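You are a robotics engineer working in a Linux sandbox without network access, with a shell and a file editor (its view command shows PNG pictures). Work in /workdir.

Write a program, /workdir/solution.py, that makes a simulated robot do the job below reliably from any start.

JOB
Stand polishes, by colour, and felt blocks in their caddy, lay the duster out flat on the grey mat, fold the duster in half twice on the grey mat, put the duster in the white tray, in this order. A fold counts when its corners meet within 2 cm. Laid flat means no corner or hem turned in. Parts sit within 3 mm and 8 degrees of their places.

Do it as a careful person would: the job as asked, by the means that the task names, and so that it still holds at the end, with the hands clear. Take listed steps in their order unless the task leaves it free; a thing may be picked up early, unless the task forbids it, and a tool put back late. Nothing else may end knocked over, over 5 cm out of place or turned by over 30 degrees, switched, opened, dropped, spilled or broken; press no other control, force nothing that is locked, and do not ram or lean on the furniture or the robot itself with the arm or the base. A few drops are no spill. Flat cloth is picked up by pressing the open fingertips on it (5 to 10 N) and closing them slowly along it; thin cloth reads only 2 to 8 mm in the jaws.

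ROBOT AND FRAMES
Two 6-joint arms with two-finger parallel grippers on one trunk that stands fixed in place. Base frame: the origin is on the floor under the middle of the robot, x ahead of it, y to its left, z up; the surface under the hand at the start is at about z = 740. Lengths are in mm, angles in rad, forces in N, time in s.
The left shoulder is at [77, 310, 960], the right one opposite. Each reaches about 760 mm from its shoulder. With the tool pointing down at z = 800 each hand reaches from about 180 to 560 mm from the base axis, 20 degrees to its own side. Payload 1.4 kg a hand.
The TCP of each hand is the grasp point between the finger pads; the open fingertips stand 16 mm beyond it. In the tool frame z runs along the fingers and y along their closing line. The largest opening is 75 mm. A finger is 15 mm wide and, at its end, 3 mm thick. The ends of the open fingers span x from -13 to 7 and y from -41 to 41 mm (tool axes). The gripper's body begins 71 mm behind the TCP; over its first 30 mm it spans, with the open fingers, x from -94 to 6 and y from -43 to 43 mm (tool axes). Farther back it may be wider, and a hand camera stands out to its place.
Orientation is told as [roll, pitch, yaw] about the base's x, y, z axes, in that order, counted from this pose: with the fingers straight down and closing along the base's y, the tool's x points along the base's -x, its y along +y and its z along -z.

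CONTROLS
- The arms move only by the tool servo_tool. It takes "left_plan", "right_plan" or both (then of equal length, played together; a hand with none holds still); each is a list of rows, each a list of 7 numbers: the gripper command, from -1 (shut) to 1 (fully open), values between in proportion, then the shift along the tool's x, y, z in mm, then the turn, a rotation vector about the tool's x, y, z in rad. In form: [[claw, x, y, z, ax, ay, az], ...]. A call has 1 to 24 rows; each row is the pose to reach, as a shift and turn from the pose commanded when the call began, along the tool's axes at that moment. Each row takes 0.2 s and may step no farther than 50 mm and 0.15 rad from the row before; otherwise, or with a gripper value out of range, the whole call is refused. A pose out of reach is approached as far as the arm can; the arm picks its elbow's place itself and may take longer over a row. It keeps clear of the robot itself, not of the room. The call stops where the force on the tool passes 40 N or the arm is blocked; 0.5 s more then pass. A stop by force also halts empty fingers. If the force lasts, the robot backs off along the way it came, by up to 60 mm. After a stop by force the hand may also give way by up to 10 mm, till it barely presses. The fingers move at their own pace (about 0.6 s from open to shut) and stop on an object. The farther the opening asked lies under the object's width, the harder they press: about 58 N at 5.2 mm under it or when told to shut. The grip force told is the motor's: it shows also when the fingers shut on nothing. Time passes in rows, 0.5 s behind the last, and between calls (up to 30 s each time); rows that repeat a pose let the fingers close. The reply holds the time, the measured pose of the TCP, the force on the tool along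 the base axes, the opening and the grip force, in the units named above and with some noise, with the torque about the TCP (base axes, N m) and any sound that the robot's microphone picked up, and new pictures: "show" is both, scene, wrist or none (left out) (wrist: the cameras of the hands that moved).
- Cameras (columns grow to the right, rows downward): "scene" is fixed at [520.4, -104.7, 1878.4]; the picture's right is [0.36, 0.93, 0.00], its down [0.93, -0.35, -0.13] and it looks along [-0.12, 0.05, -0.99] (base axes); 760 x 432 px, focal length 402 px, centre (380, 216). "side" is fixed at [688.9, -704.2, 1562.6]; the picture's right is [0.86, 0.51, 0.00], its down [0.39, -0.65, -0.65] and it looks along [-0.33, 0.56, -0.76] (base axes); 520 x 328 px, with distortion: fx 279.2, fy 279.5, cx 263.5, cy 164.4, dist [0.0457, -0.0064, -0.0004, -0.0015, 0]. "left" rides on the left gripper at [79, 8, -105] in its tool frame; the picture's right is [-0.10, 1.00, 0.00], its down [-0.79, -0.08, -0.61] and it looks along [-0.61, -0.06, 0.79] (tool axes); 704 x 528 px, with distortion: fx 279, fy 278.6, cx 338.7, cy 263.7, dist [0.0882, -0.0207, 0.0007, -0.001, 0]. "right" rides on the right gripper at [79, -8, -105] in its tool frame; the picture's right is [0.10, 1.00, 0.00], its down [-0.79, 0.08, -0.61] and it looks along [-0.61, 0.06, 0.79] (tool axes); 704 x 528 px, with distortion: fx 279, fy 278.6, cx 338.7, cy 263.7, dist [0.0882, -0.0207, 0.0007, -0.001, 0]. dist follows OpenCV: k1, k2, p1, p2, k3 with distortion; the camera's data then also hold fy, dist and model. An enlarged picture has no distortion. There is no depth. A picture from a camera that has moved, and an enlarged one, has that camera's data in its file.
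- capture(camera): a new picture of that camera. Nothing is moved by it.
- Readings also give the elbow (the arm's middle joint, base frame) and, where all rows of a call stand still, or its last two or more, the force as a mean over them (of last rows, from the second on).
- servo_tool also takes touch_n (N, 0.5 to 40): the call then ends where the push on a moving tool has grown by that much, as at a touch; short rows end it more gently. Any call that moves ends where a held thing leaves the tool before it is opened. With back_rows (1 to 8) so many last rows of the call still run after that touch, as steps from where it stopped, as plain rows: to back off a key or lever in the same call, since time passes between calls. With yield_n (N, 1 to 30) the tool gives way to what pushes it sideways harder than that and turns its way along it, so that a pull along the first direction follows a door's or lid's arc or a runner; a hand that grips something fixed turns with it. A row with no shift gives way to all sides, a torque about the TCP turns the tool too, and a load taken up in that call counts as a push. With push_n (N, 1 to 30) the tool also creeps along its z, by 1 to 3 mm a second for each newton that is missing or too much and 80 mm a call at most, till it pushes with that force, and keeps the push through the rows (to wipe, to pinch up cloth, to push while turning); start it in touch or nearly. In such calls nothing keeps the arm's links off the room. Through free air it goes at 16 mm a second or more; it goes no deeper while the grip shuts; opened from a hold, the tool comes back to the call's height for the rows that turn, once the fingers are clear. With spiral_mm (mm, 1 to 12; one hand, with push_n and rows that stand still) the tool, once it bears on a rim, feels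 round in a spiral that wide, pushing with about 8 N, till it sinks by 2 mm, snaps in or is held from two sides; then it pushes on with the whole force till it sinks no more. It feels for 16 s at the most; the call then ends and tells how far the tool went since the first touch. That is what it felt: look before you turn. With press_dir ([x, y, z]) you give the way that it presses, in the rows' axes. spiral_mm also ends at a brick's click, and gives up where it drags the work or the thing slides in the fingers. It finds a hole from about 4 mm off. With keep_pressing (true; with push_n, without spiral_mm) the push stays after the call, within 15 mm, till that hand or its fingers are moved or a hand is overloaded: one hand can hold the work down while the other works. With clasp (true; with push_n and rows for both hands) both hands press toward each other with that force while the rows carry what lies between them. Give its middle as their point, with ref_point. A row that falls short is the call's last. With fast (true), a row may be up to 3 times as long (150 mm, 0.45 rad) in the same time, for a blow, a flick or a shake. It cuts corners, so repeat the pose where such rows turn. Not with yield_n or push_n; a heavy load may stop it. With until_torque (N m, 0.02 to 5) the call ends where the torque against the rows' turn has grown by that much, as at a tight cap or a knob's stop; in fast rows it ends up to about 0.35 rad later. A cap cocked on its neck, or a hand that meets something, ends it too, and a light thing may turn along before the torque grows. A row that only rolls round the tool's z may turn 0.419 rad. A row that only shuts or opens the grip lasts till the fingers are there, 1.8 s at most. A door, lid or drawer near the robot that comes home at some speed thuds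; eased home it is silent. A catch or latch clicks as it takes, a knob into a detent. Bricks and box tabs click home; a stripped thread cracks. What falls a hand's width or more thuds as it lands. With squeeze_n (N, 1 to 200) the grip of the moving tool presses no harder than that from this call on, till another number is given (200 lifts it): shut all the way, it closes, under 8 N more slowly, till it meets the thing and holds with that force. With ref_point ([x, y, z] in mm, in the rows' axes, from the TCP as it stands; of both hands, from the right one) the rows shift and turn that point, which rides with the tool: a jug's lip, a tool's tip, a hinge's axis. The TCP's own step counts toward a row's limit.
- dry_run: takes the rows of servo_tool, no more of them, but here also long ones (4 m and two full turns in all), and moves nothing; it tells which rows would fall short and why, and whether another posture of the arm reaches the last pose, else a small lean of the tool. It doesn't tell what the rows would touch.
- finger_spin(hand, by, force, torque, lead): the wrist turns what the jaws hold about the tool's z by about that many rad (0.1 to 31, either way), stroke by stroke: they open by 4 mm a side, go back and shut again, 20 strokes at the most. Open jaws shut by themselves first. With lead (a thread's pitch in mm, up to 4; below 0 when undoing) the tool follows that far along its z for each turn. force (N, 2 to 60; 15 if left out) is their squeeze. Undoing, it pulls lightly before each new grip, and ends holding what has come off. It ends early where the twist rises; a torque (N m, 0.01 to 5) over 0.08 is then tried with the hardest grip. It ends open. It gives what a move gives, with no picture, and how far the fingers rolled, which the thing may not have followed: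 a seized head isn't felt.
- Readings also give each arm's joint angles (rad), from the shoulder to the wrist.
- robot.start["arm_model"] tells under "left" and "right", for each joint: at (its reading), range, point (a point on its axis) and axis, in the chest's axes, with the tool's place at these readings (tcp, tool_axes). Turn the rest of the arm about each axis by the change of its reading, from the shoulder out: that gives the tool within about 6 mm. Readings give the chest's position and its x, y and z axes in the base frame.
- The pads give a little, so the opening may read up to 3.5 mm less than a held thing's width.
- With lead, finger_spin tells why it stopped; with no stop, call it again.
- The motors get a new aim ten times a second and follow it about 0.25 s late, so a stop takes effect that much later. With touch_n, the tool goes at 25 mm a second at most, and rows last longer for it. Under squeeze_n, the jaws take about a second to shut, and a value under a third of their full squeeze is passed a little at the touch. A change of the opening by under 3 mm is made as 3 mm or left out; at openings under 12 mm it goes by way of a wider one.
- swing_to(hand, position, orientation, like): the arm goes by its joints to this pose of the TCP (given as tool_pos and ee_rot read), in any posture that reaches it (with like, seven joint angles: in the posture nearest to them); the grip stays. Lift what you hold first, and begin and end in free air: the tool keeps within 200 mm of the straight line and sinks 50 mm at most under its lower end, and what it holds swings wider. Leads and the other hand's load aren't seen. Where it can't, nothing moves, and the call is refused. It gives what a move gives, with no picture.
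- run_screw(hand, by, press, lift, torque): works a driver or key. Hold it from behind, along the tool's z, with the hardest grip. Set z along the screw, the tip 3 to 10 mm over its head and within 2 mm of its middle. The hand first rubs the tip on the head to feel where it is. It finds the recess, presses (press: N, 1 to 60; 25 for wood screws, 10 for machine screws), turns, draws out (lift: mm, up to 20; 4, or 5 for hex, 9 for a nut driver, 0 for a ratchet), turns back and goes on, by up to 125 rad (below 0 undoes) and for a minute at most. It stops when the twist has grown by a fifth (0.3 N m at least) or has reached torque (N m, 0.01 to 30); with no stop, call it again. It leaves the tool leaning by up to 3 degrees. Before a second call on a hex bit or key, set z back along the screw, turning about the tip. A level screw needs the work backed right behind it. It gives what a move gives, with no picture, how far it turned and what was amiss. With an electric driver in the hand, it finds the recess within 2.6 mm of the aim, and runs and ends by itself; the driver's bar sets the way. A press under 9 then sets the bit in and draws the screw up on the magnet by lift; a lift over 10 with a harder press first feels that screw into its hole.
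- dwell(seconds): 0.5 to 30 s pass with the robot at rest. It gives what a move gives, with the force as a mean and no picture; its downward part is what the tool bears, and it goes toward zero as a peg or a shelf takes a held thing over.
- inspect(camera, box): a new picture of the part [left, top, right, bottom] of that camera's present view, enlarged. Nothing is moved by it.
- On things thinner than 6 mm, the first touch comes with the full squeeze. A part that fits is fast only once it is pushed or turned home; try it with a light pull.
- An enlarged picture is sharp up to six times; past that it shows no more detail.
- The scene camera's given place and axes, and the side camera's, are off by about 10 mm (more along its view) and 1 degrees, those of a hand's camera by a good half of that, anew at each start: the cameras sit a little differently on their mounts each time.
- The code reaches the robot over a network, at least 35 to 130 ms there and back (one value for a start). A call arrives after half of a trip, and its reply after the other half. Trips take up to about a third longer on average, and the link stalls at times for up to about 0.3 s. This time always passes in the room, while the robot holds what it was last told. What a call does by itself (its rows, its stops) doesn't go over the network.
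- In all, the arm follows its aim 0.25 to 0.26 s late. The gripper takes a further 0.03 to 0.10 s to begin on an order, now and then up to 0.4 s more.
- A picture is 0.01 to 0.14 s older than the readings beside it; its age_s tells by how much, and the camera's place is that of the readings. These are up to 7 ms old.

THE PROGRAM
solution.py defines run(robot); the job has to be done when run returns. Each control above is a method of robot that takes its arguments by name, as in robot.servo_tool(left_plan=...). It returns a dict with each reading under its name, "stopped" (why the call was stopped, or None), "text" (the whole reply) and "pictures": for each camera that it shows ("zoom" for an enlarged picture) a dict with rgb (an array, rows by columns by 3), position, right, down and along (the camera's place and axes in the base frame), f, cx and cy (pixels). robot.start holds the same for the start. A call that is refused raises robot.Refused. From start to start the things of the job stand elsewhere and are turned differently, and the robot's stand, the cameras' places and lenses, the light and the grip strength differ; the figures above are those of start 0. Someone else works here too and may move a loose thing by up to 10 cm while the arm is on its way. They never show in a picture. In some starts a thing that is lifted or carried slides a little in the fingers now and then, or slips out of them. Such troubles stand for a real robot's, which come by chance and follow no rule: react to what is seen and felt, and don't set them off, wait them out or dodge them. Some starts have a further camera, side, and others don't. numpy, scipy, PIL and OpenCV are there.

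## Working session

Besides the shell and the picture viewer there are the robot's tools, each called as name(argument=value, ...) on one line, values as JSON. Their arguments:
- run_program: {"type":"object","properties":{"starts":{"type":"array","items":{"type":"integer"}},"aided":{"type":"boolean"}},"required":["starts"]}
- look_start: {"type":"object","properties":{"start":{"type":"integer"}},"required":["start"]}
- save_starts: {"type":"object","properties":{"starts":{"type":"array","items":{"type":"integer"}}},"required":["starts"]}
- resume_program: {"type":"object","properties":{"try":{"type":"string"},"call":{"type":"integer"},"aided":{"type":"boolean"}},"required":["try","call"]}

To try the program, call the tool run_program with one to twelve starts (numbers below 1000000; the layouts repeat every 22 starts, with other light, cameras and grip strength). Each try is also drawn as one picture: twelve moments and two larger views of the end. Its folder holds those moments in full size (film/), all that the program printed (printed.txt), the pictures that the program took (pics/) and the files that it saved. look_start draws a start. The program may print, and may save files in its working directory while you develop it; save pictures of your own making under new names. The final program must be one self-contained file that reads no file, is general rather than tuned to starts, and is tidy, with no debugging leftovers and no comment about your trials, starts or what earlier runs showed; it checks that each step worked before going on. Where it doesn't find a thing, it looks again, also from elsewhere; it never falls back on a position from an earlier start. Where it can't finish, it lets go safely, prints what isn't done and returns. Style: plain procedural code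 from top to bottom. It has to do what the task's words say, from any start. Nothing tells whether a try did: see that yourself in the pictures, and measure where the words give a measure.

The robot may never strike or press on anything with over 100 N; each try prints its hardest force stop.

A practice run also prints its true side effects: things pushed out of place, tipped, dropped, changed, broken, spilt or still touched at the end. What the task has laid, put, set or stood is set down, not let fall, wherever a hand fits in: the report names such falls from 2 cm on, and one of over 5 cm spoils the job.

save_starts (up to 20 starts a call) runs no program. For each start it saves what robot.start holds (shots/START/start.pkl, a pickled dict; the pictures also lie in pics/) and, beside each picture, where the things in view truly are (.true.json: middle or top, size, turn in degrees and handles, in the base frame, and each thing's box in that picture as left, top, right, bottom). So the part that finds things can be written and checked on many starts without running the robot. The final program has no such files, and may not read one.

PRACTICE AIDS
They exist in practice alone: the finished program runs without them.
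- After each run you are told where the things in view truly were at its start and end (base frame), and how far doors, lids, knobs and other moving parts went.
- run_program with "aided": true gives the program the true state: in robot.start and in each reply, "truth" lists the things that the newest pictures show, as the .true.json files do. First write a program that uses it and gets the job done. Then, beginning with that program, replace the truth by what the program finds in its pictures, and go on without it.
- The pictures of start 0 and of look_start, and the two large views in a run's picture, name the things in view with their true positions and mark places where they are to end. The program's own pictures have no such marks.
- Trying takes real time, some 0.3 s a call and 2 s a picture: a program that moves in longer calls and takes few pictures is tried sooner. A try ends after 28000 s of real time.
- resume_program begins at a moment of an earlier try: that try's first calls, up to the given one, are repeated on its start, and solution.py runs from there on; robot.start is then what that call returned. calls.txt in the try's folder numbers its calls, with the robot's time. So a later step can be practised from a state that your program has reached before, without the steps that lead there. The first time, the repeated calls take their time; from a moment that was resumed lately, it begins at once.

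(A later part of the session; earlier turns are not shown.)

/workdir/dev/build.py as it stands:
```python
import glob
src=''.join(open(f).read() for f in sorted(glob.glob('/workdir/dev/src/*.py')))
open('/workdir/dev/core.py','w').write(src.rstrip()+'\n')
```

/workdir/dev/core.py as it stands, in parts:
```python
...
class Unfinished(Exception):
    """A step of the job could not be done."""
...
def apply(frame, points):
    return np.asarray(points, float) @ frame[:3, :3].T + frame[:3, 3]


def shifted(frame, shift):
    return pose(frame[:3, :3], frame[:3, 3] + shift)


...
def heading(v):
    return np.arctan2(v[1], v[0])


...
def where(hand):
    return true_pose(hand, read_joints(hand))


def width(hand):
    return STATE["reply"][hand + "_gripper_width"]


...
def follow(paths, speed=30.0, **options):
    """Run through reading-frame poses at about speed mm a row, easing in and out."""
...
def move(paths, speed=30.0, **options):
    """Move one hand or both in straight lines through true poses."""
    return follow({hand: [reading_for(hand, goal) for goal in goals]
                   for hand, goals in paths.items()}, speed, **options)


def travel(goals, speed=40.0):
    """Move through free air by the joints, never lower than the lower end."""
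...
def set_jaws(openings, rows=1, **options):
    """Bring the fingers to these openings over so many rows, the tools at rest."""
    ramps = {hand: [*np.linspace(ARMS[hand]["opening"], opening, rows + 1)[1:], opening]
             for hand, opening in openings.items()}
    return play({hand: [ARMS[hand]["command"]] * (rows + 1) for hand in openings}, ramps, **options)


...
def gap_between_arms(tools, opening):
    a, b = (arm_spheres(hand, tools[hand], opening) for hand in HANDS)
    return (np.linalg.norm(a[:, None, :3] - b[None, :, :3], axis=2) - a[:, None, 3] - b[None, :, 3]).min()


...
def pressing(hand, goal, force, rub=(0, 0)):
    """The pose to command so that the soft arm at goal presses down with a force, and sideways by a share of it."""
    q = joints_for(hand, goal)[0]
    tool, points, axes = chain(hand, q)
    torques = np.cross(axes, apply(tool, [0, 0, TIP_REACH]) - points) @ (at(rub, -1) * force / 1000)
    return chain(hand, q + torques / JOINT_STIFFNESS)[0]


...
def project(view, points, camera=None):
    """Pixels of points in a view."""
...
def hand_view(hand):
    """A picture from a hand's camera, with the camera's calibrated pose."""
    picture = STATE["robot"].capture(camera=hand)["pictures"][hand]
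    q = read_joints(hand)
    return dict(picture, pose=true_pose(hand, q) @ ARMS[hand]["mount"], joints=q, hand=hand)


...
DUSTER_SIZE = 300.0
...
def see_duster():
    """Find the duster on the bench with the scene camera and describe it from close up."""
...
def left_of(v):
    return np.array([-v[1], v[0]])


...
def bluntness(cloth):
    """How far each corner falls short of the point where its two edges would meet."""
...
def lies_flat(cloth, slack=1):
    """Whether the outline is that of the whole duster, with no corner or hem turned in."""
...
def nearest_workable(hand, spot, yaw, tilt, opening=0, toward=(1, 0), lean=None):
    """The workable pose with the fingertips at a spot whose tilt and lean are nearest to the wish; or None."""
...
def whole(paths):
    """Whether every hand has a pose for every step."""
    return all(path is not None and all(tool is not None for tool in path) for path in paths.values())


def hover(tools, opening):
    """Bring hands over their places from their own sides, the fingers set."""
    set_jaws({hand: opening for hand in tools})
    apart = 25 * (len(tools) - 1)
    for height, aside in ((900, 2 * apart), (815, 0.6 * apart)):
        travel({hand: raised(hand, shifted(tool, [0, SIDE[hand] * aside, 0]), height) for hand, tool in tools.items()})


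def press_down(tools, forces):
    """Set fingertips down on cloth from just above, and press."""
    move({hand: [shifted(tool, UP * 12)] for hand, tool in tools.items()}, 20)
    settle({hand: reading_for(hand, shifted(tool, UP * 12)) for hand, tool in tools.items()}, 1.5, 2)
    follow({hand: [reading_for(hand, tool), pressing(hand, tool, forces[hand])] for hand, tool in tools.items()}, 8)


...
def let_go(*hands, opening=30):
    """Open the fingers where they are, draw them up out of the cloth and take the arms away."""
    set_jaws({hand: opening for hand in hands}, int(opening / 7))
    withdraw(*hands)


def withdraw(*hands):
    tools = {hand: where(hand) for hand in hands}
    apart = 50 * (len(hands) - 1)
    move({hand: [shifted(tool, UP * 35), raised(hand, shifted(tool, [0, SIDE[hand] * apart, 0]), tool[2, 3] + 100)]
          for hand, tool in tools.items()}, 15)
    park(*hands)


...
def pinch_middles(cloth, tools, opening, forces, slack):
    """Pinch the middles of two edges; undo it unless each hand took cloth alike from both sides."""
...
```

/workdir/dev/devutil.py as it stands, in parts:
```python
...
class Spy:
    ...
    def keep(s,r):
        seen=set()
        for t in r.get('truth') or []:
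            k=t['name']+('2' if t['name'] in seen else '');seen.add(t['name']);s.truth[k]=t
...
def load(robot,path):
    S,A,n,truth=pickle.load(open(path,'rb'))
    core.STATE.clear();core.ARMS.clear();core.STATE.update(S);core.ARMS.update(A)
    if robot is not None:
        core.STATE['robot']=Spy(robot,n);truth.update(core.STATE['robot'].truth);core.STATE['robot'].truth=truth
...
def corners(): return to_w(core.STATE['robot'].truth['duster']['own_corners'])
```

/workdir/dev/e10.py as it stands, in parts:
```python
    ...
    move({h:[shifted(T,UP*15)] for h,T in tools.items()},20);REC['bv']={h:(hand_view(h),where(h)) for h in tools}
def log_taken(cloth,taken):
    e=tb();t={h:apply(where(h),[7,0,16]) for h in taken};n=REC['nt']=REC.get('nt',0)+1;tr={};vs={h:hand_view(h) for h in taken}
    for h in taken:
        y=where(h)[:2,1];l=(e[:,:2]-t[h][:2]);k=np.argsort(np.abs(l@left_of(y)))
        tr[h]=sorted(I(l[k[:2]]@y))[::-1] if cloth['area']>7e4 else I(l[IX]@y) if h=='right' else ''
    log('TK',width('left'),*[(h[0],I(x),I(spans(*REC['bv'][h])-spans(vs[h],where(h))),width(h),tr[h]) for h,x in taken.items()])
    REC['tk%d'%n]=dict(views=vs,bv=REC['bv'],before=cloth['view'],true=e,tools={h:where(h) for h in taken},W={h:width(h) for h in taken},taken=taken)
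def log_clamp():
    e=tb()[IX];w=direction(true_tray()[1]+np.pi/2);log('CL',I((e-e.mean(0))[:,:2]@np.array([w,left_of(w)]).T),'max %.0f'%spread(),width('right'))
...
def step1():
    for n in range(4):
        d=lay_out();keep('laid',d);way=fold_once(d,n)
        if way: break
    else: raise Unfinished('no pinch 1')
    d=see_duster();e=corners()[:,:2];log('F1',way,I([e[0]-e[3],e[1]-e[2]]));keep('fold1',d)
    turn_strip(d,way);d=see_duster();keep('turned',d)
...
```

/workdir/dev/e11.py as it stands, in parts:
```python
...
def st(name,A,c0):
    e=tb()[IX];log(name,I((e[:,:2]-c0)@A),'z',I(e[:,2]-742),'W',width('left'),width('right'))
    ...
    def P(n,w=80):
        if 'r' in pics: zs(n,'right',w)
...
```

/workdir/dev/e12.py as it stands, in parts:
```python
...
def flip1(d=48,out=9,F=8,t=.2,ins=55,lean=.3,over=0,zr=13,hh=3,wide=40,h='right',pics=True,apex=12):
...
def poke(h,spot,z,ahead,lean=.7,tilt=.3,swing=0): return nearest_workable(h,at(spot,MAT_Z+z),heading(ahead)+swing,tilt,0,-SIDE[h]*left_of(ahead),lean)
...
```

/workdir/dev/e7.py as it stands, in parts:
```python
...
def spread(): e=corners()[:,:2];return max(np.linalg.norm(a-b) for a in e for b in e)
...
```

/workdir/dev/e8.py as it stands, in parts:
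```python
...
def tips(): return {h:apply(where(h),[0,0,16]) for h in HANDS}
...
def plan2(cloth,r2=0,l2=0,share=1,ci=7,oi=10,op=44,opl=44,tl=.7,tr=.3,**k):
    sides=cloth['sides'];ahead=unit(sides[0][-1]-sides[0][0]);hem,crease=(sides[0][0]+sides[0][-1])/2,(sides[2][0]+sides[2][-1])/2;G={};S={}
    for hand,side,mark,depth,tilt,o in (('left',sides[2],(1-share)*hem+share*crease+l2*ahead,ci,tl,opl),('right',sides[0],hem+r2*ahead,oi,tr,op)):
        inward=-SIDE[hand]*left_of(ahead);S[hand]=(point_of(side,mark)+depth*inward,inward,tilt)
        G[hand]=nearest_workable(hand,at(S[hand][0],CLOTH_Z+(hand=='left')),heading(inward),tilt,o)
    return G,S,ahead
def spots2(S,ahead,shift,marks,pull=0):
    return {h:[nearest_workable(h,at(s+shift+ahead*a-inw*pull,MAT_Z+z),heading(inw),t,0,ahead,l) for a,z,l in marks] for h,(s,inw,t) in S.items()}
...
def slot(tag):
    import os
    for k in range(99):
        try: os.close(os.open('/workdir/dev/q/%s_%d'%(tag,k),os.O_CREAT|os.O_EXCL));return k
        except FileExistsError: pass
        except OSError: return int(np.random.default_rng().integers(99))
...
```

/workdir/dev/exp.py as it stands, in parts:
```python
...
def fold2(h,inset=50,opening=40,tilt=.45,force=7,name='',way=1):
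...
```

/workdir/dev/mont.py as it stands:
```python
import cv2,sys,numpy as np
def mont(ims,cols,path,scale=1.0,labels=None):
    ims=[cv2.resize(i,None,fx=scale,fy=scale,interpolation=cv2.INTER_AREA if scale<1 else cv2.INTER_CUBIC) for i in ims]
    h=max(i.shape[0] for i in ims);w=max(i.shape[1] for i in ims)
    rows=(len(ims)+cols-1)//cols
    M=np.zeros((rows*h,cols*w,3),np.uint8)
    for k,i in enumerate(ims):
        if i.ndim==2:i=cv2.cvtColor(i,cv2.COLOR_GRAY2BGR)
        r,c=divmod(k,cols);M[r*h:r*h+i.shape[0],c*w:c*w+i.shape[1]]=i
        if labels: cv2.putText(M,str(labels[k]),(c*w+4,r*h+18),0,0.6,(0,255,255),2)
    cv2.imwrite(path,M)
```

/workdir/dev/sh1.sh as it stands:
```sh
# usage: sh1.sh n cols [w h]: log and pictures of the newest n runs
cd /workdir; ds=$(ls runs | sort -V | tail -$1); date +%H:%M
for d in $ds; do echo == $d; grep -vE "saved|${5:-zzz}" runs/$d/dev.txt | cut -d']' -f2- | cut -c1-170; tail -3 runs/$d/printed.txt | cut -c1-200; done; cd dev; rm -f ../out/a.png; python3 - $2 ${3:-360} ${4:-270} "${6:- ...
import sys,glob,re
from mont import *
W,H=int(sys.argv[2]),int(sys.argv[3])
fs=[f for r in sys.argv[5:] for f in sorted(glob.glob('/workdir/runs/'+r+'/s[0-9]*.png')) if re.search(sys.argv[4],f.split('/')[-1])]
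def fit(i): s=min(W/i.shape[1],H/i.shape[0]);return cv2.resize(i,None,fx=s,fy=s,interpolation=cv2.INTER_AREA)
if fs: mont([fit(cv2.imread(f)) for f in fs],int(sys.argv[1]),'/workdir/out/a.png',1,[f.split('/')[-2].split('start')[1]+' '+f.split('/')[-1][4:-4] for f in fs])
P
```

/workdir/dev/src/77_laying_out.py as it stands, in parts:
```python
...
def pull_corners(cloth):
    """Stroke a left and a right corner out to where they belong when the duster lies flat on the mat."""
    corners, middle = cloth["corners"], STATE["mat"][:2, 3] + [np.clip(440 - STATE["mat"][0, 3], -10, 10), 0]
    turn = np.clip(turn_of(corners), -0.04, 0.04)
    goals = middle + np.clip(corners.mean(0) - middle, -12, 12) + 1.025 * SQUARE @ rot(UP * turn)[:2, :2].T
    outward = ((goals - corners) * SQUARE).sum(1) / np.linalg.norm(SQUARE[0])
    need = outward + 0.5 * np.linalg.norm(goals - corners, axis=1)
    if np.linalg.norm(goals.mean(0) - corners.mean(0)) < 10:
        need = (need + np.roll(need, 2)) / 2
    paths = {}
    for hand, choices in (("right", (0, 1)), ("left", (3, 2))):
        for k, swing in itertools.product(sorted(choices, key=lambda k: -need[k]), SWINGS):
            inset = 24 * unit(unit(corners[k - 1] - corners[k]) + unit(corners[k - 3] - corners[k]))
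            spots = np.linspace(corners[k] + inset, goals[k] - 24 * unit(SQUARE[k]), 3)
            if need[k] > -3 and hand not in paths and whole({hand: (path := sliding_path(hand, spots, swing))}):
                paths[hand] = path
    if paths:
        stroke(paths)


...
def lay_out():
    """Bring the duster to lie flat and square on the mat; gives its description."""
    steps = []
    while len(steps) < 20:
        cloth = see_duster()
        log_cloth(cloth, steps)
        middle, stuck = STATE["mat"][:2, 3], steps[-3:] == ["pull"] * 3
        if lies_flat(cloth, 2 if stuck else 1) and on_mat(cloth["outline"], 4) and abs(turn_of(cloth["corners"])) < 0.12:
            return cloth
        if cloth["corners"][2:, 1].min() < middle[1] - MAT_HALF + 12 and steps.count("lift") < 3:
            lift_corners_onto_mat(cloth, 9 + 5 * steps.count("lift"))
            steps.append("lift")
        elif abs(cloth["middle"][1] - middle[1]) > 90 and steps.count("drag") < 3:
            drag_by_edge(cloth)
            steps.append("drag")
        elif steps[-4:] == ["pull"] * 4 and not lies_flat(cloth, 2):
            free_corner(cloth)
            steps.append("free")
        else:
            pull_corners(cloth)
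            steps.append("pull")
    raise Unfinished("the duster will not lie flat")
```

```bash
cd /workdir/dev; sh sh1.sh 2 5 340 290
```

```text
13:27
== 109_start8
 0 [[-299, 4], [-300, 1], [2, 1], [-2, -1]] z [1, 7, 1, 2] W 0.0 0.0
 shut [[-273, 9], [-275, 4], [-14, -4], [-22, -9]] z [1, 9, 1, 2] W 0.0 3.6
 apex [[-152, 10], [-149, 4], [-14, -4], [-21, -9]] z [91, 99, 1, 2] W 0.0 3.2
 down [[-60, 8], [-58, 2], [6, 2], [-2, -2]] z [9, 18, 1, 2] W 0.0 3.2
 open [[-26, 12], [-1, 8], [8, 3], [0, -2]] z [22, 18, 1, 2] W 0.0 39.6
 END [[-26, 12], [-1, 8], [8, 3], [0, -2]] z [22, 18, 1, 2] W 0.0 39.6
 F2 max 35
 gap [35, 56, 71, 82]
 ironed [[-31, 10], [-3, 5], [2, -2], [-5, -4]] z [22, 16, 1, 2] W 0.0 0.0
 lag [-4, -2, 0]
 lifted [[-32, 10], [-3, 5], [2, -2], [-5, -5]] z [22, 16, 1, 2] W 0.0 0.0
 gap [9, 24, 38, 47]
 ironed [[-18, 13], [8, 7], [10, -1], [3, -5]] z [21, 14, 1, 2] W 0.0 0.0
 lag [0, -1, -1]
 lifted [[-17, 14], [9, 9], [12, 1], [5, -3]] z [21, 14, 1, 2] W 0.0 0.0
 END [[-19, 17], [7, 14], [11, 6], [5, 2]] z [21, 14, 1, 2] W 0.0 0.0
 F2 max 32
== 110_start10
 0 [[-295, 3], [-299, -1], [2, 0], [-2, 0]] z [1, 2, 1, 3] W 0.0 0.0
 shut [[-284, 7], [-286, 3], [-16, -4], [-24, -7]] z [2, 4, 1, 2] W 0.0 5.0
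 apex [[-157, 7], [-155, 3], [-11, -3], [-20, -5]] z [92, 96, 1, 2] W 0.0 4.5
 down [[-61, 9], [-60, 5], [4, 1], [-3, -1]] z [13, 18, 1, 2] W 0.0 4.5
 open [[-25, 9], [1, 6], [5, 0], [-2, -2]] z [20, 17, 1, 2] W 0.0 39.8
 END [[-24, 9], [1, 6], [5, 0], [-2, -2]] z [20, 17, 1, 2] W 0.0 39.8
 F2 max 31
 gap [27, 46, 60, 70]
 ironed [[-25, 1], [5, -2], [4, -9], [-3, -10]] z [19, 3, 1, 2] W 0.0 0.0
 lag [-7, -4, 2]
 lifted [[-26, 1], [5, -1], [5, -9], [-3, -9]] z [19, 9, 1, 2] W 0.0 0.0
 gap [1, 16, 29, 38]
 ironed [[-6, 4], [18, 4], [18, -4], [11, -5]] z [17, 3, 1, 2] W 0.0 0.0
 lag [-19, -2, 1]
 lifted [[-8, 7], [18, 6], [18, -2], [11, -3]] z [19, 6, 1, 2] W 0.0 0.0
 END [[-9, 10], [18, 12], [18, 3], [11, 2]] z [19, 7, 1, 2] W 0.0 0.0
 F2 max 28
```

View /workdir/out/a.png

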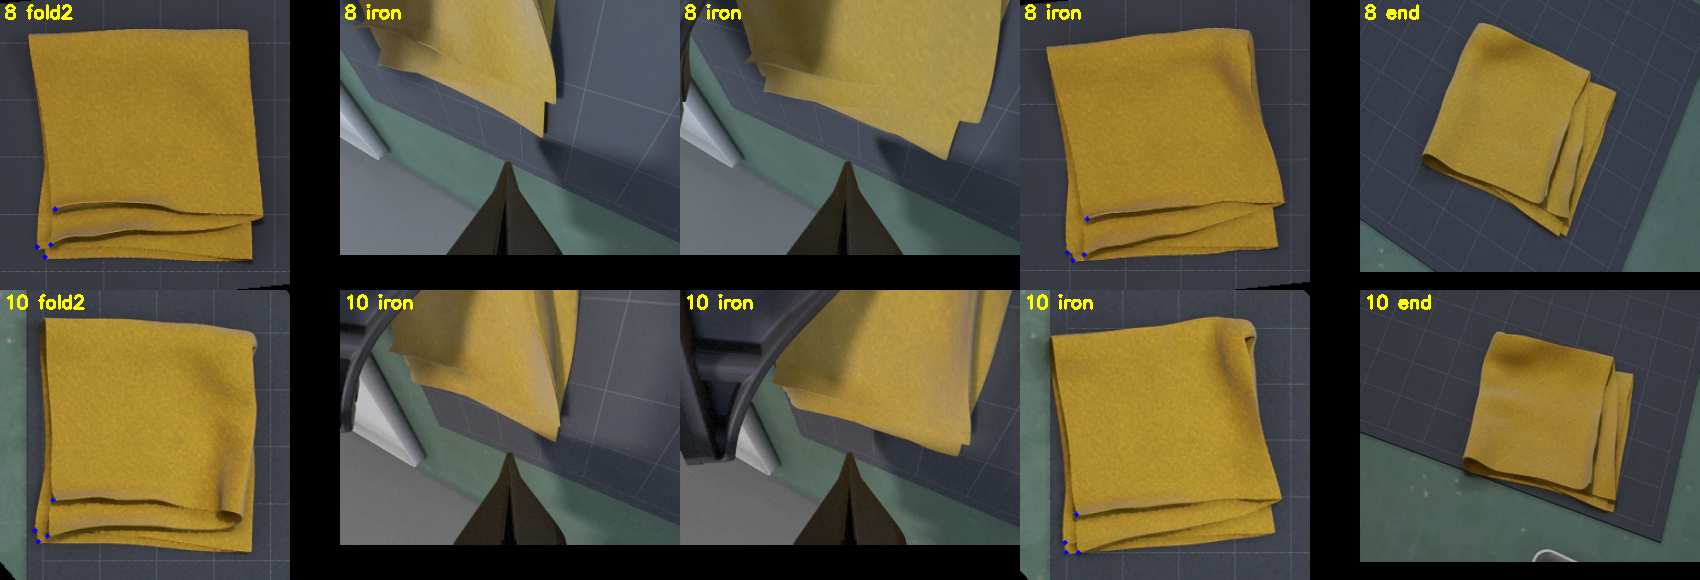

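```bash
cd /workdir/dev; cat >> e12.py <<'E'
def lowview(name,cr,ahead,x=-25):
    L=left_of(ahead);T=nearest_workable('right',at(cr+x*ahead-25*L,MAT_Z+6),heading(L),.72,75)
    set_jaws({'right':75});travel({'right':shifted(T,UP*70)});move({'right':[T]},20)
    v=hand_view('right');u=project(v,at(cr+x*ahead+10*L,MAT_Z+12));w=75
    im=STATE['robot'].inspect(camera='right',box=[int(u[0]-w*1.33),int(u[1]-w),int(u[0]+w*1.33),int(u[1]+w)])['pictures']['zoom']['rgb'][...,::-1]
    SN[0]+=1;cv2.imwrite('s%02d_%s.png'%(SN[0],name),np.clip((im/255.)**.75*255,0,255).astype('uint8'));move({'right':[shifted(T,UP*70)]},25)
def iron3(cr,ahead,A,org,lane=15,F=3,Fp=12,px=-110,x0=-70,x1=15,pin_in=32):
    L=left_of(ahead);pin=poke('left',cr+px*ahead+pin_in*L,4,ahead)
    path=[poke('right',cr+x*ahead+lane*L,4,ahead,.6) for x in np.linspace(x0,x1,4)]
    log('gap',[I(gap_between_arms({'right':T,'left':pin},0)) for T in path])
    hover({'right':path[0],'left':pin},0);press_down({'right':path[0],'left':pin},{'right':F,'left':Fp})
    follow({'right':[pressing('right',T,F,ahead*.7) for T in path[:3]]},8);st('half',A,org);zs('half','right',120)
    follow({'right':[pressing('right',T,F,ahead*.7) for T in path[3:]]},8);st('ironed',A,org);log('lag',I(where('right')[:3,3]-path[-1][:3,3]))
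    move({'right':[shifted(path[-1],UP*40)]},14);st('lifted',A,org)
    withdraw(*HANDS);d=see_duster();st('END',A,org);log('F2 max %.0f'%spread());keep('iron',d)
E
cat > ../solution.py <<'E'
import sys,os; sys.path.insert(0,'/workdir/dev')
from e12 import *
@guarded
def run(robot):
    k=slot('r111');load(robot,'/workdir/runs/096_start%d/turned.pkl'%[8,10][k]);LIMIT[0]=750
    cr,cl,ahead,A,org=flip1(ins=[30,40][k],pics=False)
    lowview('low',cr,ahead);iron3(cr,ahead,A,org,lane=[12,30][k],F=[3,6][k]);lowview('low',cr,ahead)
E
```

```text
(no output)
```

resume_program(try="096_start8", call=166, aided=true)

```text
start 8: the program ran to its end; ended at 362 s after 59 calls; force stops 0; side effects: none; picture: runs/111_start8/film.png
truly, at the start (base frame, mm): polish caddy middle [497.0, 359.0, 757.0], turned 98.0 degrees; coarse polish middle [328.0, 359.0, 786.0], turned -107.0 degrees; medium polish middle [319.0, 235.0, 786.0], turned 44.0 degrees; fine polish middle [359.0, 516.0, 786.0], turned -120.0 degrees; felt block middle [269.0, 418.0, 772.0], turned -112.0 degrees; felt block middle [320.0, 301.0, 772.0], turned -92.0 degrees; duster middle [349.0, -304.0, 741.0], its own corners [[199.0, -140.0, 740.0], [188.0, -442.0, 733.0], [490.0, -461.0, 741.0], [502.0, -159.0, 745.0]], 100% lying open; grey mat top [425.0, 20.0, 742.0], turned -90.0 degrees; white tray top [638.0, -335.0, 744.0], turned -91.0 degrees
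truly, at the end (base frame, mm): polish caddy middle [497.0, 359.0, 757.0], turned 98.0 degrees; coarse polish middle [328.0, 359.0, 786.0], turned -107.0 degrees; medium polish middle [319.0, 235.0, 786.0], turned 44.0 degrees; fine polish middle [359.0, 516.0, 786.0], turned -120.0 degrees; felt block middle [269.0, 418.0, 772.0], turned -112.0 degrees; felt block middle [320.0, 301.0, 772.0], turned -92.0 degrees; duster middle [470.0, -5.0, 749.0], its own corners [[553.0, -70.0, 755.0], [543.0, -81.0, 743.0], [548.0, -76.0, 743.0], [514.0, -65.0, 767.0]], 27% lying open; grey mat top [425.0, 20.0, 742.0], turned -90.0 degrees; white tray top [638.0, -335.0, 744.0], turned -91.0 degrees; tray middle [638.0, -335.0, 752.0], turned -91.0 degrees
```

resume_program(try="096_start10", call=135, aided=true)

```text
start 10: the program ran to its end; ended at 324 s after 59 calls; force stops 0; side effects: none; picture: runs/112_start10/film.png
truly, at the start (base frame, mm): polish caddy middle [523.0, 510.0, 757.0], turned 108.0 degrees; coarse polish middle [406.0, 521.0, 786.0], turned -124.0 degrees; medium polish middle [302.0, 413.0, 786.0], turned 31.0 degrees; fine polish middle [270.0, 577.0, 786.0], turned -176.0 degrees; felt block middle [363.0, 642.0, 772.0], turned 42.0 degrees; felt block middle [380.0, 422.0, 772.0], turned -103.0 degrees; duster middle [345.0, -246.0, 741.0], its own corners [[189.0, -90.0, 735.0], [191.0, -389.0, 735.0], [493.0, -395.0, 741.0], [492.0, -95.0, 742.0]], 100% lying open; grey mat top [425.0, 170.0, 742.0], turned -90.0 degrees; white tray top [604.0, -192.0, 744.0], turned -94.0 degrees; tray middle [604.0, -192.0, 752.0], turned -94.0 degrees
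truly, at the end (base frame, mm): polish caddy middle [523.0, 510.0, 757.0], turned 108.0 degrees; coarse polish middle [406.0, 521.0, 786.0], turned -124.0 degrees; medium polish middle [302.0, 413.0, 786.0], turned 31.0 degrees; fine polish middle [270.0, 577.0, 786.0], turned -176.0 degrees; felt block middle [363.0, 642.0, 772.0], turned 42.0 degrees; felt block middle [380.0, 422.0, 772.0], turned -103.0 degrees; duster middle [485.0, 67.0, 747.0], its own corners [[563.0, -5.0, 751.0], [557.0, -10.0, 744.0], [563.0, -8.0, 743.0], [540.0, -2.0, 757.0]], 28% lying open; grey mat top [425.0, 170.0, 742.0], turned -90.0 degrees; white tray top [604.0, -192.0, 744.0], turned -94.0 degrees; tray middle [604.0, -192.0, 752.0], turned -94.0 degrees
```

```bash
cd /workdir/dev; sh sh1.sh 2 4 440 330 'shut|apex| 0 |down' 'low|half|iron'
```

```text
13:32
== 111_start8
 open [[-40, 17], [4, 9], [7, 4], [2, -1]] z [24, 21, 1, 2] W 0.0 40.0
 END [[-40, 17], [4, 9], [7, 4], [2, -1]] z [24, 21, 1, 2] W 0.0 40.0
 F2 max 49
 gap [31, 53, 68, 81]
 half [[-27, 21], [15, 22], [14, 18], [12, 16]] z [27, 18, 1, 3] W 0.0 0.0
 ironed [[-27, 20], [13, 22], [13, 20], [10, 21]] z [26, 20, 1, 3] W 0.0 0.0
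 lag [-10, 0, 0]
 lifted [[-25, 20], [15, 19], [11, 14], [6, 8]] z [25, 13, 1, 1] W 0.0 0.0
 END [[-41, 19], [-3, 12], [-8, 6], [-13, 2]] z [25, 13, 1, 1] W 0.0 0.0
 F2 max 39
== 112_start10
 open [[-15, 8], [11, 9], [21, 5], [15, 4]] z [21, 23, 1, 2] W 0.0 40.3
 END [[-15, 8], [11, 9], [21, 5], [15, 4]] z [21, 23, 1, 2] W 0.0 40.3
 F2 max 36
 gap [20, 39, 53, 65]
 half [[2, 20], [29, 22], [35, 19], [29, 16]] z [21, 15, 1, 2] W 0.0 0.0
 ironed [[20, 25], [37, 24], [40, 20], [34, 17]] z [7, 4, 1, 3] W 0.0 0.0
 lag [-10, 4, 0]
 lifted [[12, 19], [35, 19], [35, 15], [30, 13]] z [15, 10, 1, 2] W 0.0 0.0
 END [[-11, 11], [12, 9], [12, 6], [6, 4]] z [15, 9, 1, 2] W 0.0 0.0
 F2 max 24
```

View /workdir/out/a.png

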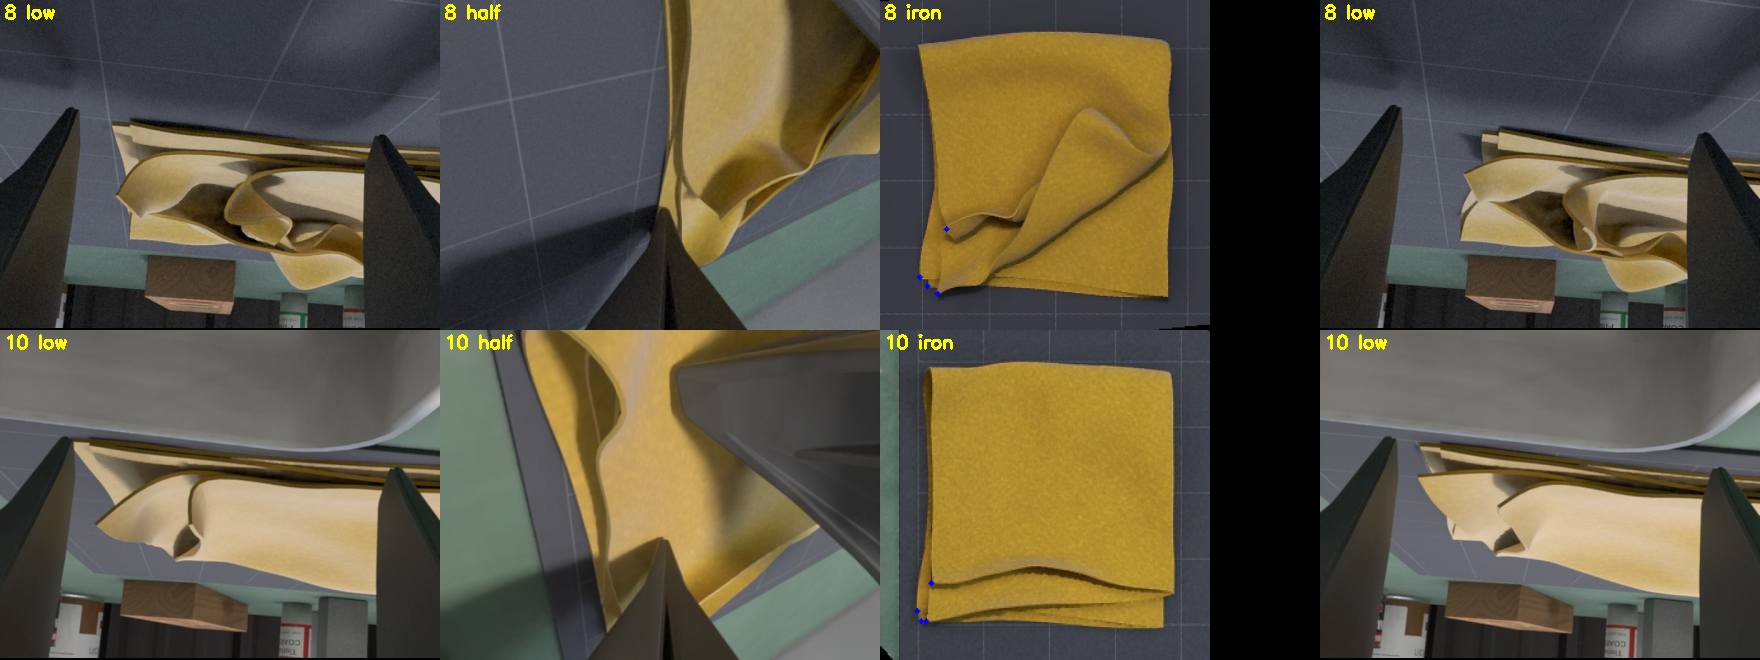

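```bash
cd /workdir; grep -h "hang" runs/07[2-9]*/dev.txt runs/08*/dev.txt 2>/dev/null| cut -c1-150 | head -14; echo; grep -E "F2|H len" runs/096*/dev.txt runs/09[0-5]*/dev.txt | cut -c6-170 | head -24; cd dev; python3 - <<'P'
import glob
from mont import *
fs=sorted(glob.glob('/workdir/runs/096*/s*fold2.png'))
mont([cv2.imread(f) for f in fs],6,'/workdir/out/a.png',1,[f.split('/')[-2] for f in fs])
P
```

```text
[175 350] hang [[-6, -7, 16], [-12, -14, 17], [19, -4, 15], [19, -11, 25]] zR 153 L [5, 119, 2] W 1.9 3.4 max 33
[170 339] hang [[-7, -5, 22], [-15, -7, 24], [3, 8, 20], [19, -4, 33]] zR 160 L [5, 119, 3] W 1.9 2.7 max 34
[182 354] hang [[5, -4, 22], [0, -8, 20], [12, 7, 22], [14, -6, 40]] zR 156 L [3, 123, 6] W 1.9 2.7 max 19
[192 370] hang [[9, -7, 22], [1, -17, 21], [21, 13, 25], [29, -1, 39]] zR 156 L [2, 119, 0] W 1.9 2.7 max 36
[199 384] hang [[6, 7, 15], [5, 4, 12], [11, 13, 14], [17, 6, 26]] zR 151 L [7, 119, 14] W 1.7 2.5 max 13
[206 399] hang [[4, -4, 22], [3, -7, 19], [15, 6, 24], [19, -8, 40]] zR 156 L [7, 120, 8] W 1.9 2.5 max 18
[213 413] hang [[-2, -10, 25], [-3, -11, 26], [1, 6, 23], [7, -6, 37]] zR 163 L [3, 120, 1] W 1.9 2.5 max 17
[220 428] hang [[13, -11, 21], [12, -15, 20], [15, 3, 20], [18, -13, 40]] zR 155 L [3, 120, -1] W 1.9 2.5 max 18
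[175 469] hang [[2, -42, 30], [-13, -44, 30], [25, -37, 33], [23, -43, 42]] zR 164 L [-417, 496, 76] W 29.4 6.7 max 38
[215 527] hang [[65, -55, 1], [53, -68, 1], [72, -45, 1], [62, -51, 6]] zR 168 L [-348, 524, 74] W 0.0 0.0 max 30
[191 497] hang [74, 65, 75, 93] 3.8
[179 328] hang [[2, 35, -106], [9, 19, -133]] [[-7, 4, -135], [7, -13, -140]] z [166, 162] span 267 2.5 2.5

096_start1/dev.txt:[198 337] H len [144, 143, 146, 128] L [-2, 115] W 2.1 3.6
096_start1/dev.txt:[218 379] F2 max 61
096_start10/dev.txt:[157 261] H len [140, 139, 143, 128] L [1, 108] W 2.2 3.1
096_start10/dev.txt:[178 304] F2 max 28
096_start12/dev.txt:[187 313] H len [141, 139, 144, 128] L [-8, 114] W 1.9 3.3
096_start12/dev.txt:[208 356] F2 max 36
096_start4/dev.txt:[159 269] H len [140, 141, 141, 131] L [-3, 113] W 2.3 3.8
096_start4/dev.txt:[180 311] F2 max 44
096_start6/dev.txt:[371 645] H len [137, 139, 142, 120] L [1, 113] W 1.8 3.2
096_start6/dev.txt:[392 689] F2 max 65
096_start8/dev.txt:[187 306] H len [140, 138, 142, 132] L [0, 118] W 2.2 4.3
096_start8/dev.txt:[208 348] F2 max 16
095_start9/dev.txt:[205 377] H len [139, 140, 137, 132] lat [9, 10, 22, 11] W 3.1 3.8
095_start9/dev.txt:[220 408] F2 max 24
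```

View /workdir/out/a.png

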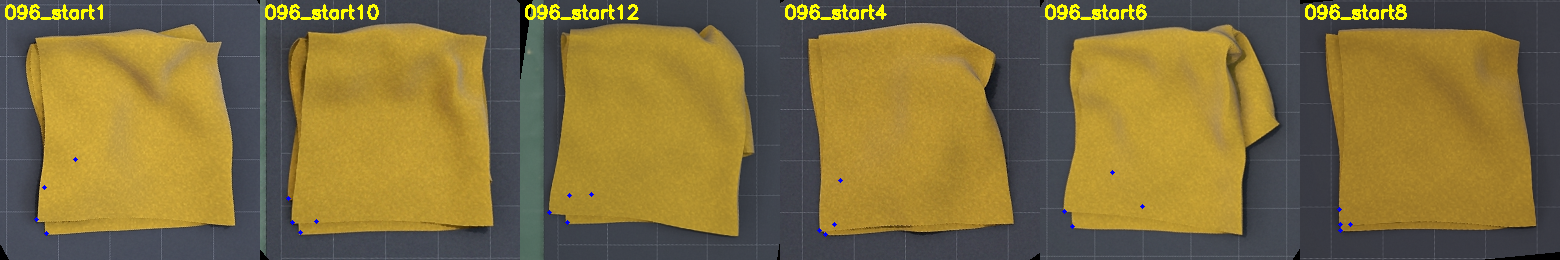

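```bash
cd /workdir/dev; cat > e13.py <<'E'
from e12 import *
def hangup(op=46,**k):
    for n in range(3):
        d=see_duster();G,S,ax=plan2(d,op=op,opl=op,**k);A=np.array([ax,left_of(ax)]).T
        if pinch_middles(d,G,op,{'left':k.get('fl',9),'right':k.get('fr',7)},4+4*n): break
    else: raise Unfinished('no pinch')
    move(spots2(S,ax,np.zeros(2),[(0,53,0),(20,108,.1)]),12);return d,S,ax,A
def lab6(variants,**k):
    d,S,ax,A=hangup(**k)
    for n,(name,endx,marks,speed) in enumerate(variants):
        shift=np.array([STATE['mat'][0,3]+endx-d['middle'][0],0]);P=spots2(S,ax,shift,[(marks[0][0],168,.2),*marks])
        if not whole(P): log('unreach',name,[[T is not None for T in p] for p in P.values()]);continue
        move({h:p[:2] for h,p in P.items()},16)
        e=tb()[IX];t=tips();v=e-t['right']
        if n==0: log('H len',I(np.linalg.norm(v,axis=1)),I(v[:,:2]@A),'W',width('left'),width('right'))
        move({h:p[2:] for h,p in P.items()},speed);e=tb()[IX];t=tips()
        log('D',name,I((e-t['right'])[:,:2]@A),'max %.0f'%spread())
        if n<len(variants)-1:
            s=np.sign(marks[0][0]);move(spots2(S,ax,shift,[(40*s,70,.2),(110*s,140,.2)]),16)
    let_go(*HANDS);d=see_duster();keep('fold2',d);log('F2 max %.0f'%spread())
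L3=lambda pts,l=.3:[(x,z,l) for x,z in pts]
OLD=L3([(180,155),(175,135),(139,112),(84,85),(40,55),(17,28),(3,11)])
SH=[(260,152),(130,122),(70,95),(30,60),(10,30),(0,11)]
SH2=[(300,150),(150,120),(80,95),(35,60),(10,30),(0,11)]
E
cat > ../solution.py <<'E'
import sys,os; sys.path.insert(0,'/workdir/dev')
from e13 import *
@guarded
def run(robot):
    k=slot('r113');load(robot,'/workdir/runs/096_start%d/turned.pkl'%[10,8,4,12][k]);LIMIT[0]=750
    lab6([('sh',-100,L3(SH),14),('old',-25,OLD,12),('sh2',-130,L3(SH2),14),('shfast',-100,L3(SH),30),('shlean',-100,L3(SH,.8),14),('sh',-100,L3(SH),14)])
E
```

```text
(no output)
```

resume_program(try="096_start10", call=135, aided=true)

```text
start 10: the program ran to its end; ended at 346 s after 57 calls; force stops 0; side effects: none; picture: runs/113_start10/film.png
truly, at the start (base frame, mm): polish caddy middle [523.0, 510.0, 757.0], turned 108.0 degrees; coarse polish middle [406.0, 521.0, 786.0], turned -124.0 degrees; medium polish middle [302.0, 413.0, 786.0], turned 31.0 degrees; fine polish middle [270.0, 577.0, 786.0], turned -176.0 degrees; felt block middle [363.0, 642.0, 772.0], turned 42.0 degrees; felt block middle [380.0, 422.0, 772.0], turned -103.0 degrees; duster middle [345.0, -246.0, 741.0], its own corners [[189.0, -90.0, 735.0], [191.0, -389.0, 735.0], [493.0, -395.0, 741.0], [492.0, -95.0, 742.0]], 100% lying open; grey mat top [425.0, 170.0, 742.0], turned -90.0 degrees; white tray top [604.0, -192.0, 744.0], turned -94.0 degrees; tray middle [604.0, -192.0, 752.0], turned -94.0 degrees
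truly, at the end (base frame, mm): polish caddy middle [523.0, 510.0, 757.0], turned 108.0 degrees; coarse polish middle [406.0, 521.0, 786.0], turned -124.0 degrees; medium polish middle [302.0, 413.0, 786.0], turned 31.0 degrees; fine polish middle [270.0, 577.0, 786.0], turned -176.0 degrees; felt block middle [363.0, 642.0, 772.0], turned 42.0 degrees; felt block middle [380.0, 422.0, 772.0], turned -103.0 degrees; duster middle [389.0, 69.0, 749.0], its own corners [[450.0, -5.0, 743.0], [458.0, -6.0, 747.0], [464.0, -7.0, 744.0], [459.0, 6.0, 744.0]], 27% lying open; grey mat top [425.0, 170.0, 742.0], turned -90.0 degrees; white tray top [604.0, -192.0, 744.0], turned -94.0 degrees
```

```bash
cd /workdir/dev; sh sh1.sh 1 4 440 330 'TK'
```

```text
13:39
== 113_start10
 H len [141, 142, 141, 133] [[-2, -7], [-4, -14], [37, -17], [36, -12]] W 2.2 3.4
 D sh [[135, 10], [121, -12], [142, -15], [135, -11]] max 26
 D old [[137, 2], [123, -15], [141, -15], [133, -13]] max 21
 D sh2 [[134, 2], [127, -11], [140, -13], [134, -11]] max 16
 D shfast [[136, 4], [127, -11], [140, -12], [134, -9]] max 17
 D shlean [[135, -2], [127, -14], [131, -11], [124, -12]] max 14
 D sh [[135, 2], [127, -10], [141, -12], [134, -10]] max 15
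 F2 max 14
```

```bash
cd /workdir/dev; python3 - <<'P'
s=open('src/77_laying_out.py').read()
s=s.replace("np.clip(corners.mean(0) - middle, -12, 12) + 1.025 *","np.clip(corners.mean(0) - middle, -8, 8) + 1.02 *")
s=s.replace("""    if np.linalg.norm(goals.mean(0) - corners.mean(0)) < 10:
        need = (need + np.roll(need, 2)) / 2
""","")
s=s.replace("""elif steps[-4:] == ["pull"] * 4 and not lies_flat(cloth, 2):""","""elif steps[-4:] == ["pull"] * 4 and max(bluntness(cloth)) > 10:""")
open('src/77_laying_out.py','w').write(s)
P
python3 build.py; grep -h " L \|^\[.*\] L " ../runs/096_start5/dev.txt ../runs/096_start17/dev.txt | cut -c1-120 | head -20
cat > ../solution.py <<'E'
import sys,os; sys.path.insert(0,'/workdir/dev')
from e13 import *
@guarded
def run(robot):
    k=slot('r114');cal(robot);LIMIT[0]=760
    step1()
    a,b=[(.3,.8),(.8,.3)][k%2]
    lab6([('sh2 %.1f'%l,-130,L3(SH2,l),16) for l in (a,a,b,b)])
E
sed -i 's/^    move({h:\[shifted(T,UP\*15)\] for h,T in tools.items()},20);REC\[.bv.\].*$/    pass/' e10.py
python3 - <<'P'
s=open('/workdir/dev/e10.py').read()
a=s.index("def log_taken");b=s.index("def log_clamp")
s=s[:a]+'''def log_taken(cloth,taken):
    e=tb();t={h:apply(where(h),[7,0,16]) for h in taken};tr={}
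    for h in taken:
        y=where(h)[:2,1];l=(e[:,:2]-t[h][:2]);k=np.argsort(np.abs(l@left_of(y)))
        tr[h]=sorted(I(l[k[:2]]@y))[::-1] if cloth['area']>7e4 else I(l[IX]@y) if h=='right' else ''
    log('TK',width('left'),*[(h[0],I(x),width(h),tr[h]) for h,x in taken.items()])
'''+s[b:]
open('/workdir/dev/e10.py','w').write(s)
P
sed -n 1,10p e10.py | cut -c1-150; python3 -c "import e13"
```

```text
[62 95] L [] A 0.985 [302, 299, 302, 301] [2, 2, 1, 2] [-73, -329] 1.0
[86 147] L ['lift'] A 0.917 [289, 291, 290, 292] [1, 2, 4, 2] [-60, -155] 0.95
[104 179] L ['drag'] A 0.855 [274, 299, 256, 298] [1, 1, 4, 1] [-61, 5] 0.91
[118 203] L ['pull'] A 0.975 [301, 300, 292, 298] [0, 1, 2, 1] [11, 8] 1.0
[132 226] L ['pull'] A 0.938 [297, 298, 290, 294] [0, 1, 0, 1] [17, 12] 0.99
[146 251] L ['pull'] A 0.927 [294, 294, 297, 296] [1, 1, 3, 1] [16, 13] 0.98
[159 274] L ['pull'] A 0.932 [293, 298, 294, 293] [1, 0, 0, 2] [21, 16] 0.97
[175 305] L ['free'] A 0.730 [298, 300, 237, 182] [0, 1, 2, 0] [1, 38] 0.76
[189 332] L ['pull'] A 0.794 [298, 299, 292, 181] [3, 0, 1, 5] [-26, 62] 0.85
[202 358] L ['pull'] A 0.802 [298, 298, 291, 184] [1, 0, 0, 0] [-28, 70] 0.86
[215 384] L ['pull'] A 0.807 [297, 299, 295, 184] [1, 0, 1, 4] [-28, 67] 0.87
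[228 410] L ['pull'] A 0.810 [298, 299, 295, 184] [0, 1, 1, 5] [-28, 68] 0.87
[245 441] L ['free'] A 0.306 [261, 108, 141, 185] [55, 1, 19, 1] [-30, 120] 0.34
[261 470] L ['drag'] A 0.262 [177, 166, 150, 97] [7, 4, 18, 532] [-62, -65] 0.3
[275 497] L ['pull'] A 0.389 [180, 259, 101, 275] [1, 1, 1, 11] [124, -12] 0.44
[290 526] L ['pull'] A 0.423 [219, 235, 111, 250] [6, 12, 34, 15] [-64, 4] 0.46
[303 551] L ['pull'] A 0.430 [232, 250, 108, 246] [6, 13, 1, 11] [32, -43] 0.47
[317 577] L ['pull'] A 0.438 [235, 239, 102, 275] [9, 15, 44, 18] [0, -50] 0.48
[356 645] L ['free'] A 0.439 [233, 239, 114, 251] [8, 13, 27, 21] [-5, -56] 0.48
[370 671] L ['pull'] A 0.392 [191, 313, 61, 281] [3, 21, 1, 3] [100, 15] 0.44
from e9 import *
def log_pinch(tools): log('W',[(h[0],width(h)) for h in tools])
def log_before(tools):
    pass
def log_taken(cloth,taken):
    e=tb();t={h:apply(where(h),[7,0,16]) for h in taken};tr={}
    for h in taken:
        y=where(h)[:2,1];l=(e[:,:2]-t[h][:2]);k=np.argsort(np.abs(l@left_of(y)))
        tr[h]=sorted(I(l[k[:2]]@y))[::-1] if cloth['area']>7e4 else I(l[IX]@y) if h=='right' else ''
    log('TK',width('left'),*[(h[0],I(x),width(h),tr[h]) for h,x in taken.items()])
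```

```bash
cd /workdir/dev; python3 - <<'P'
s=open('src/77_laying_out.py').read()
s=s.replace("""and max(bluntness(cloth)) > 10:""","""and (max(bluntness(cloth)) > 10 or cloth["area"] < 0.88 * DUSTER_SIZE ** 2):""")
open('src/77_laying_out.py','w').write(s)
P
python3 build.py
```

```text
(no output)
```

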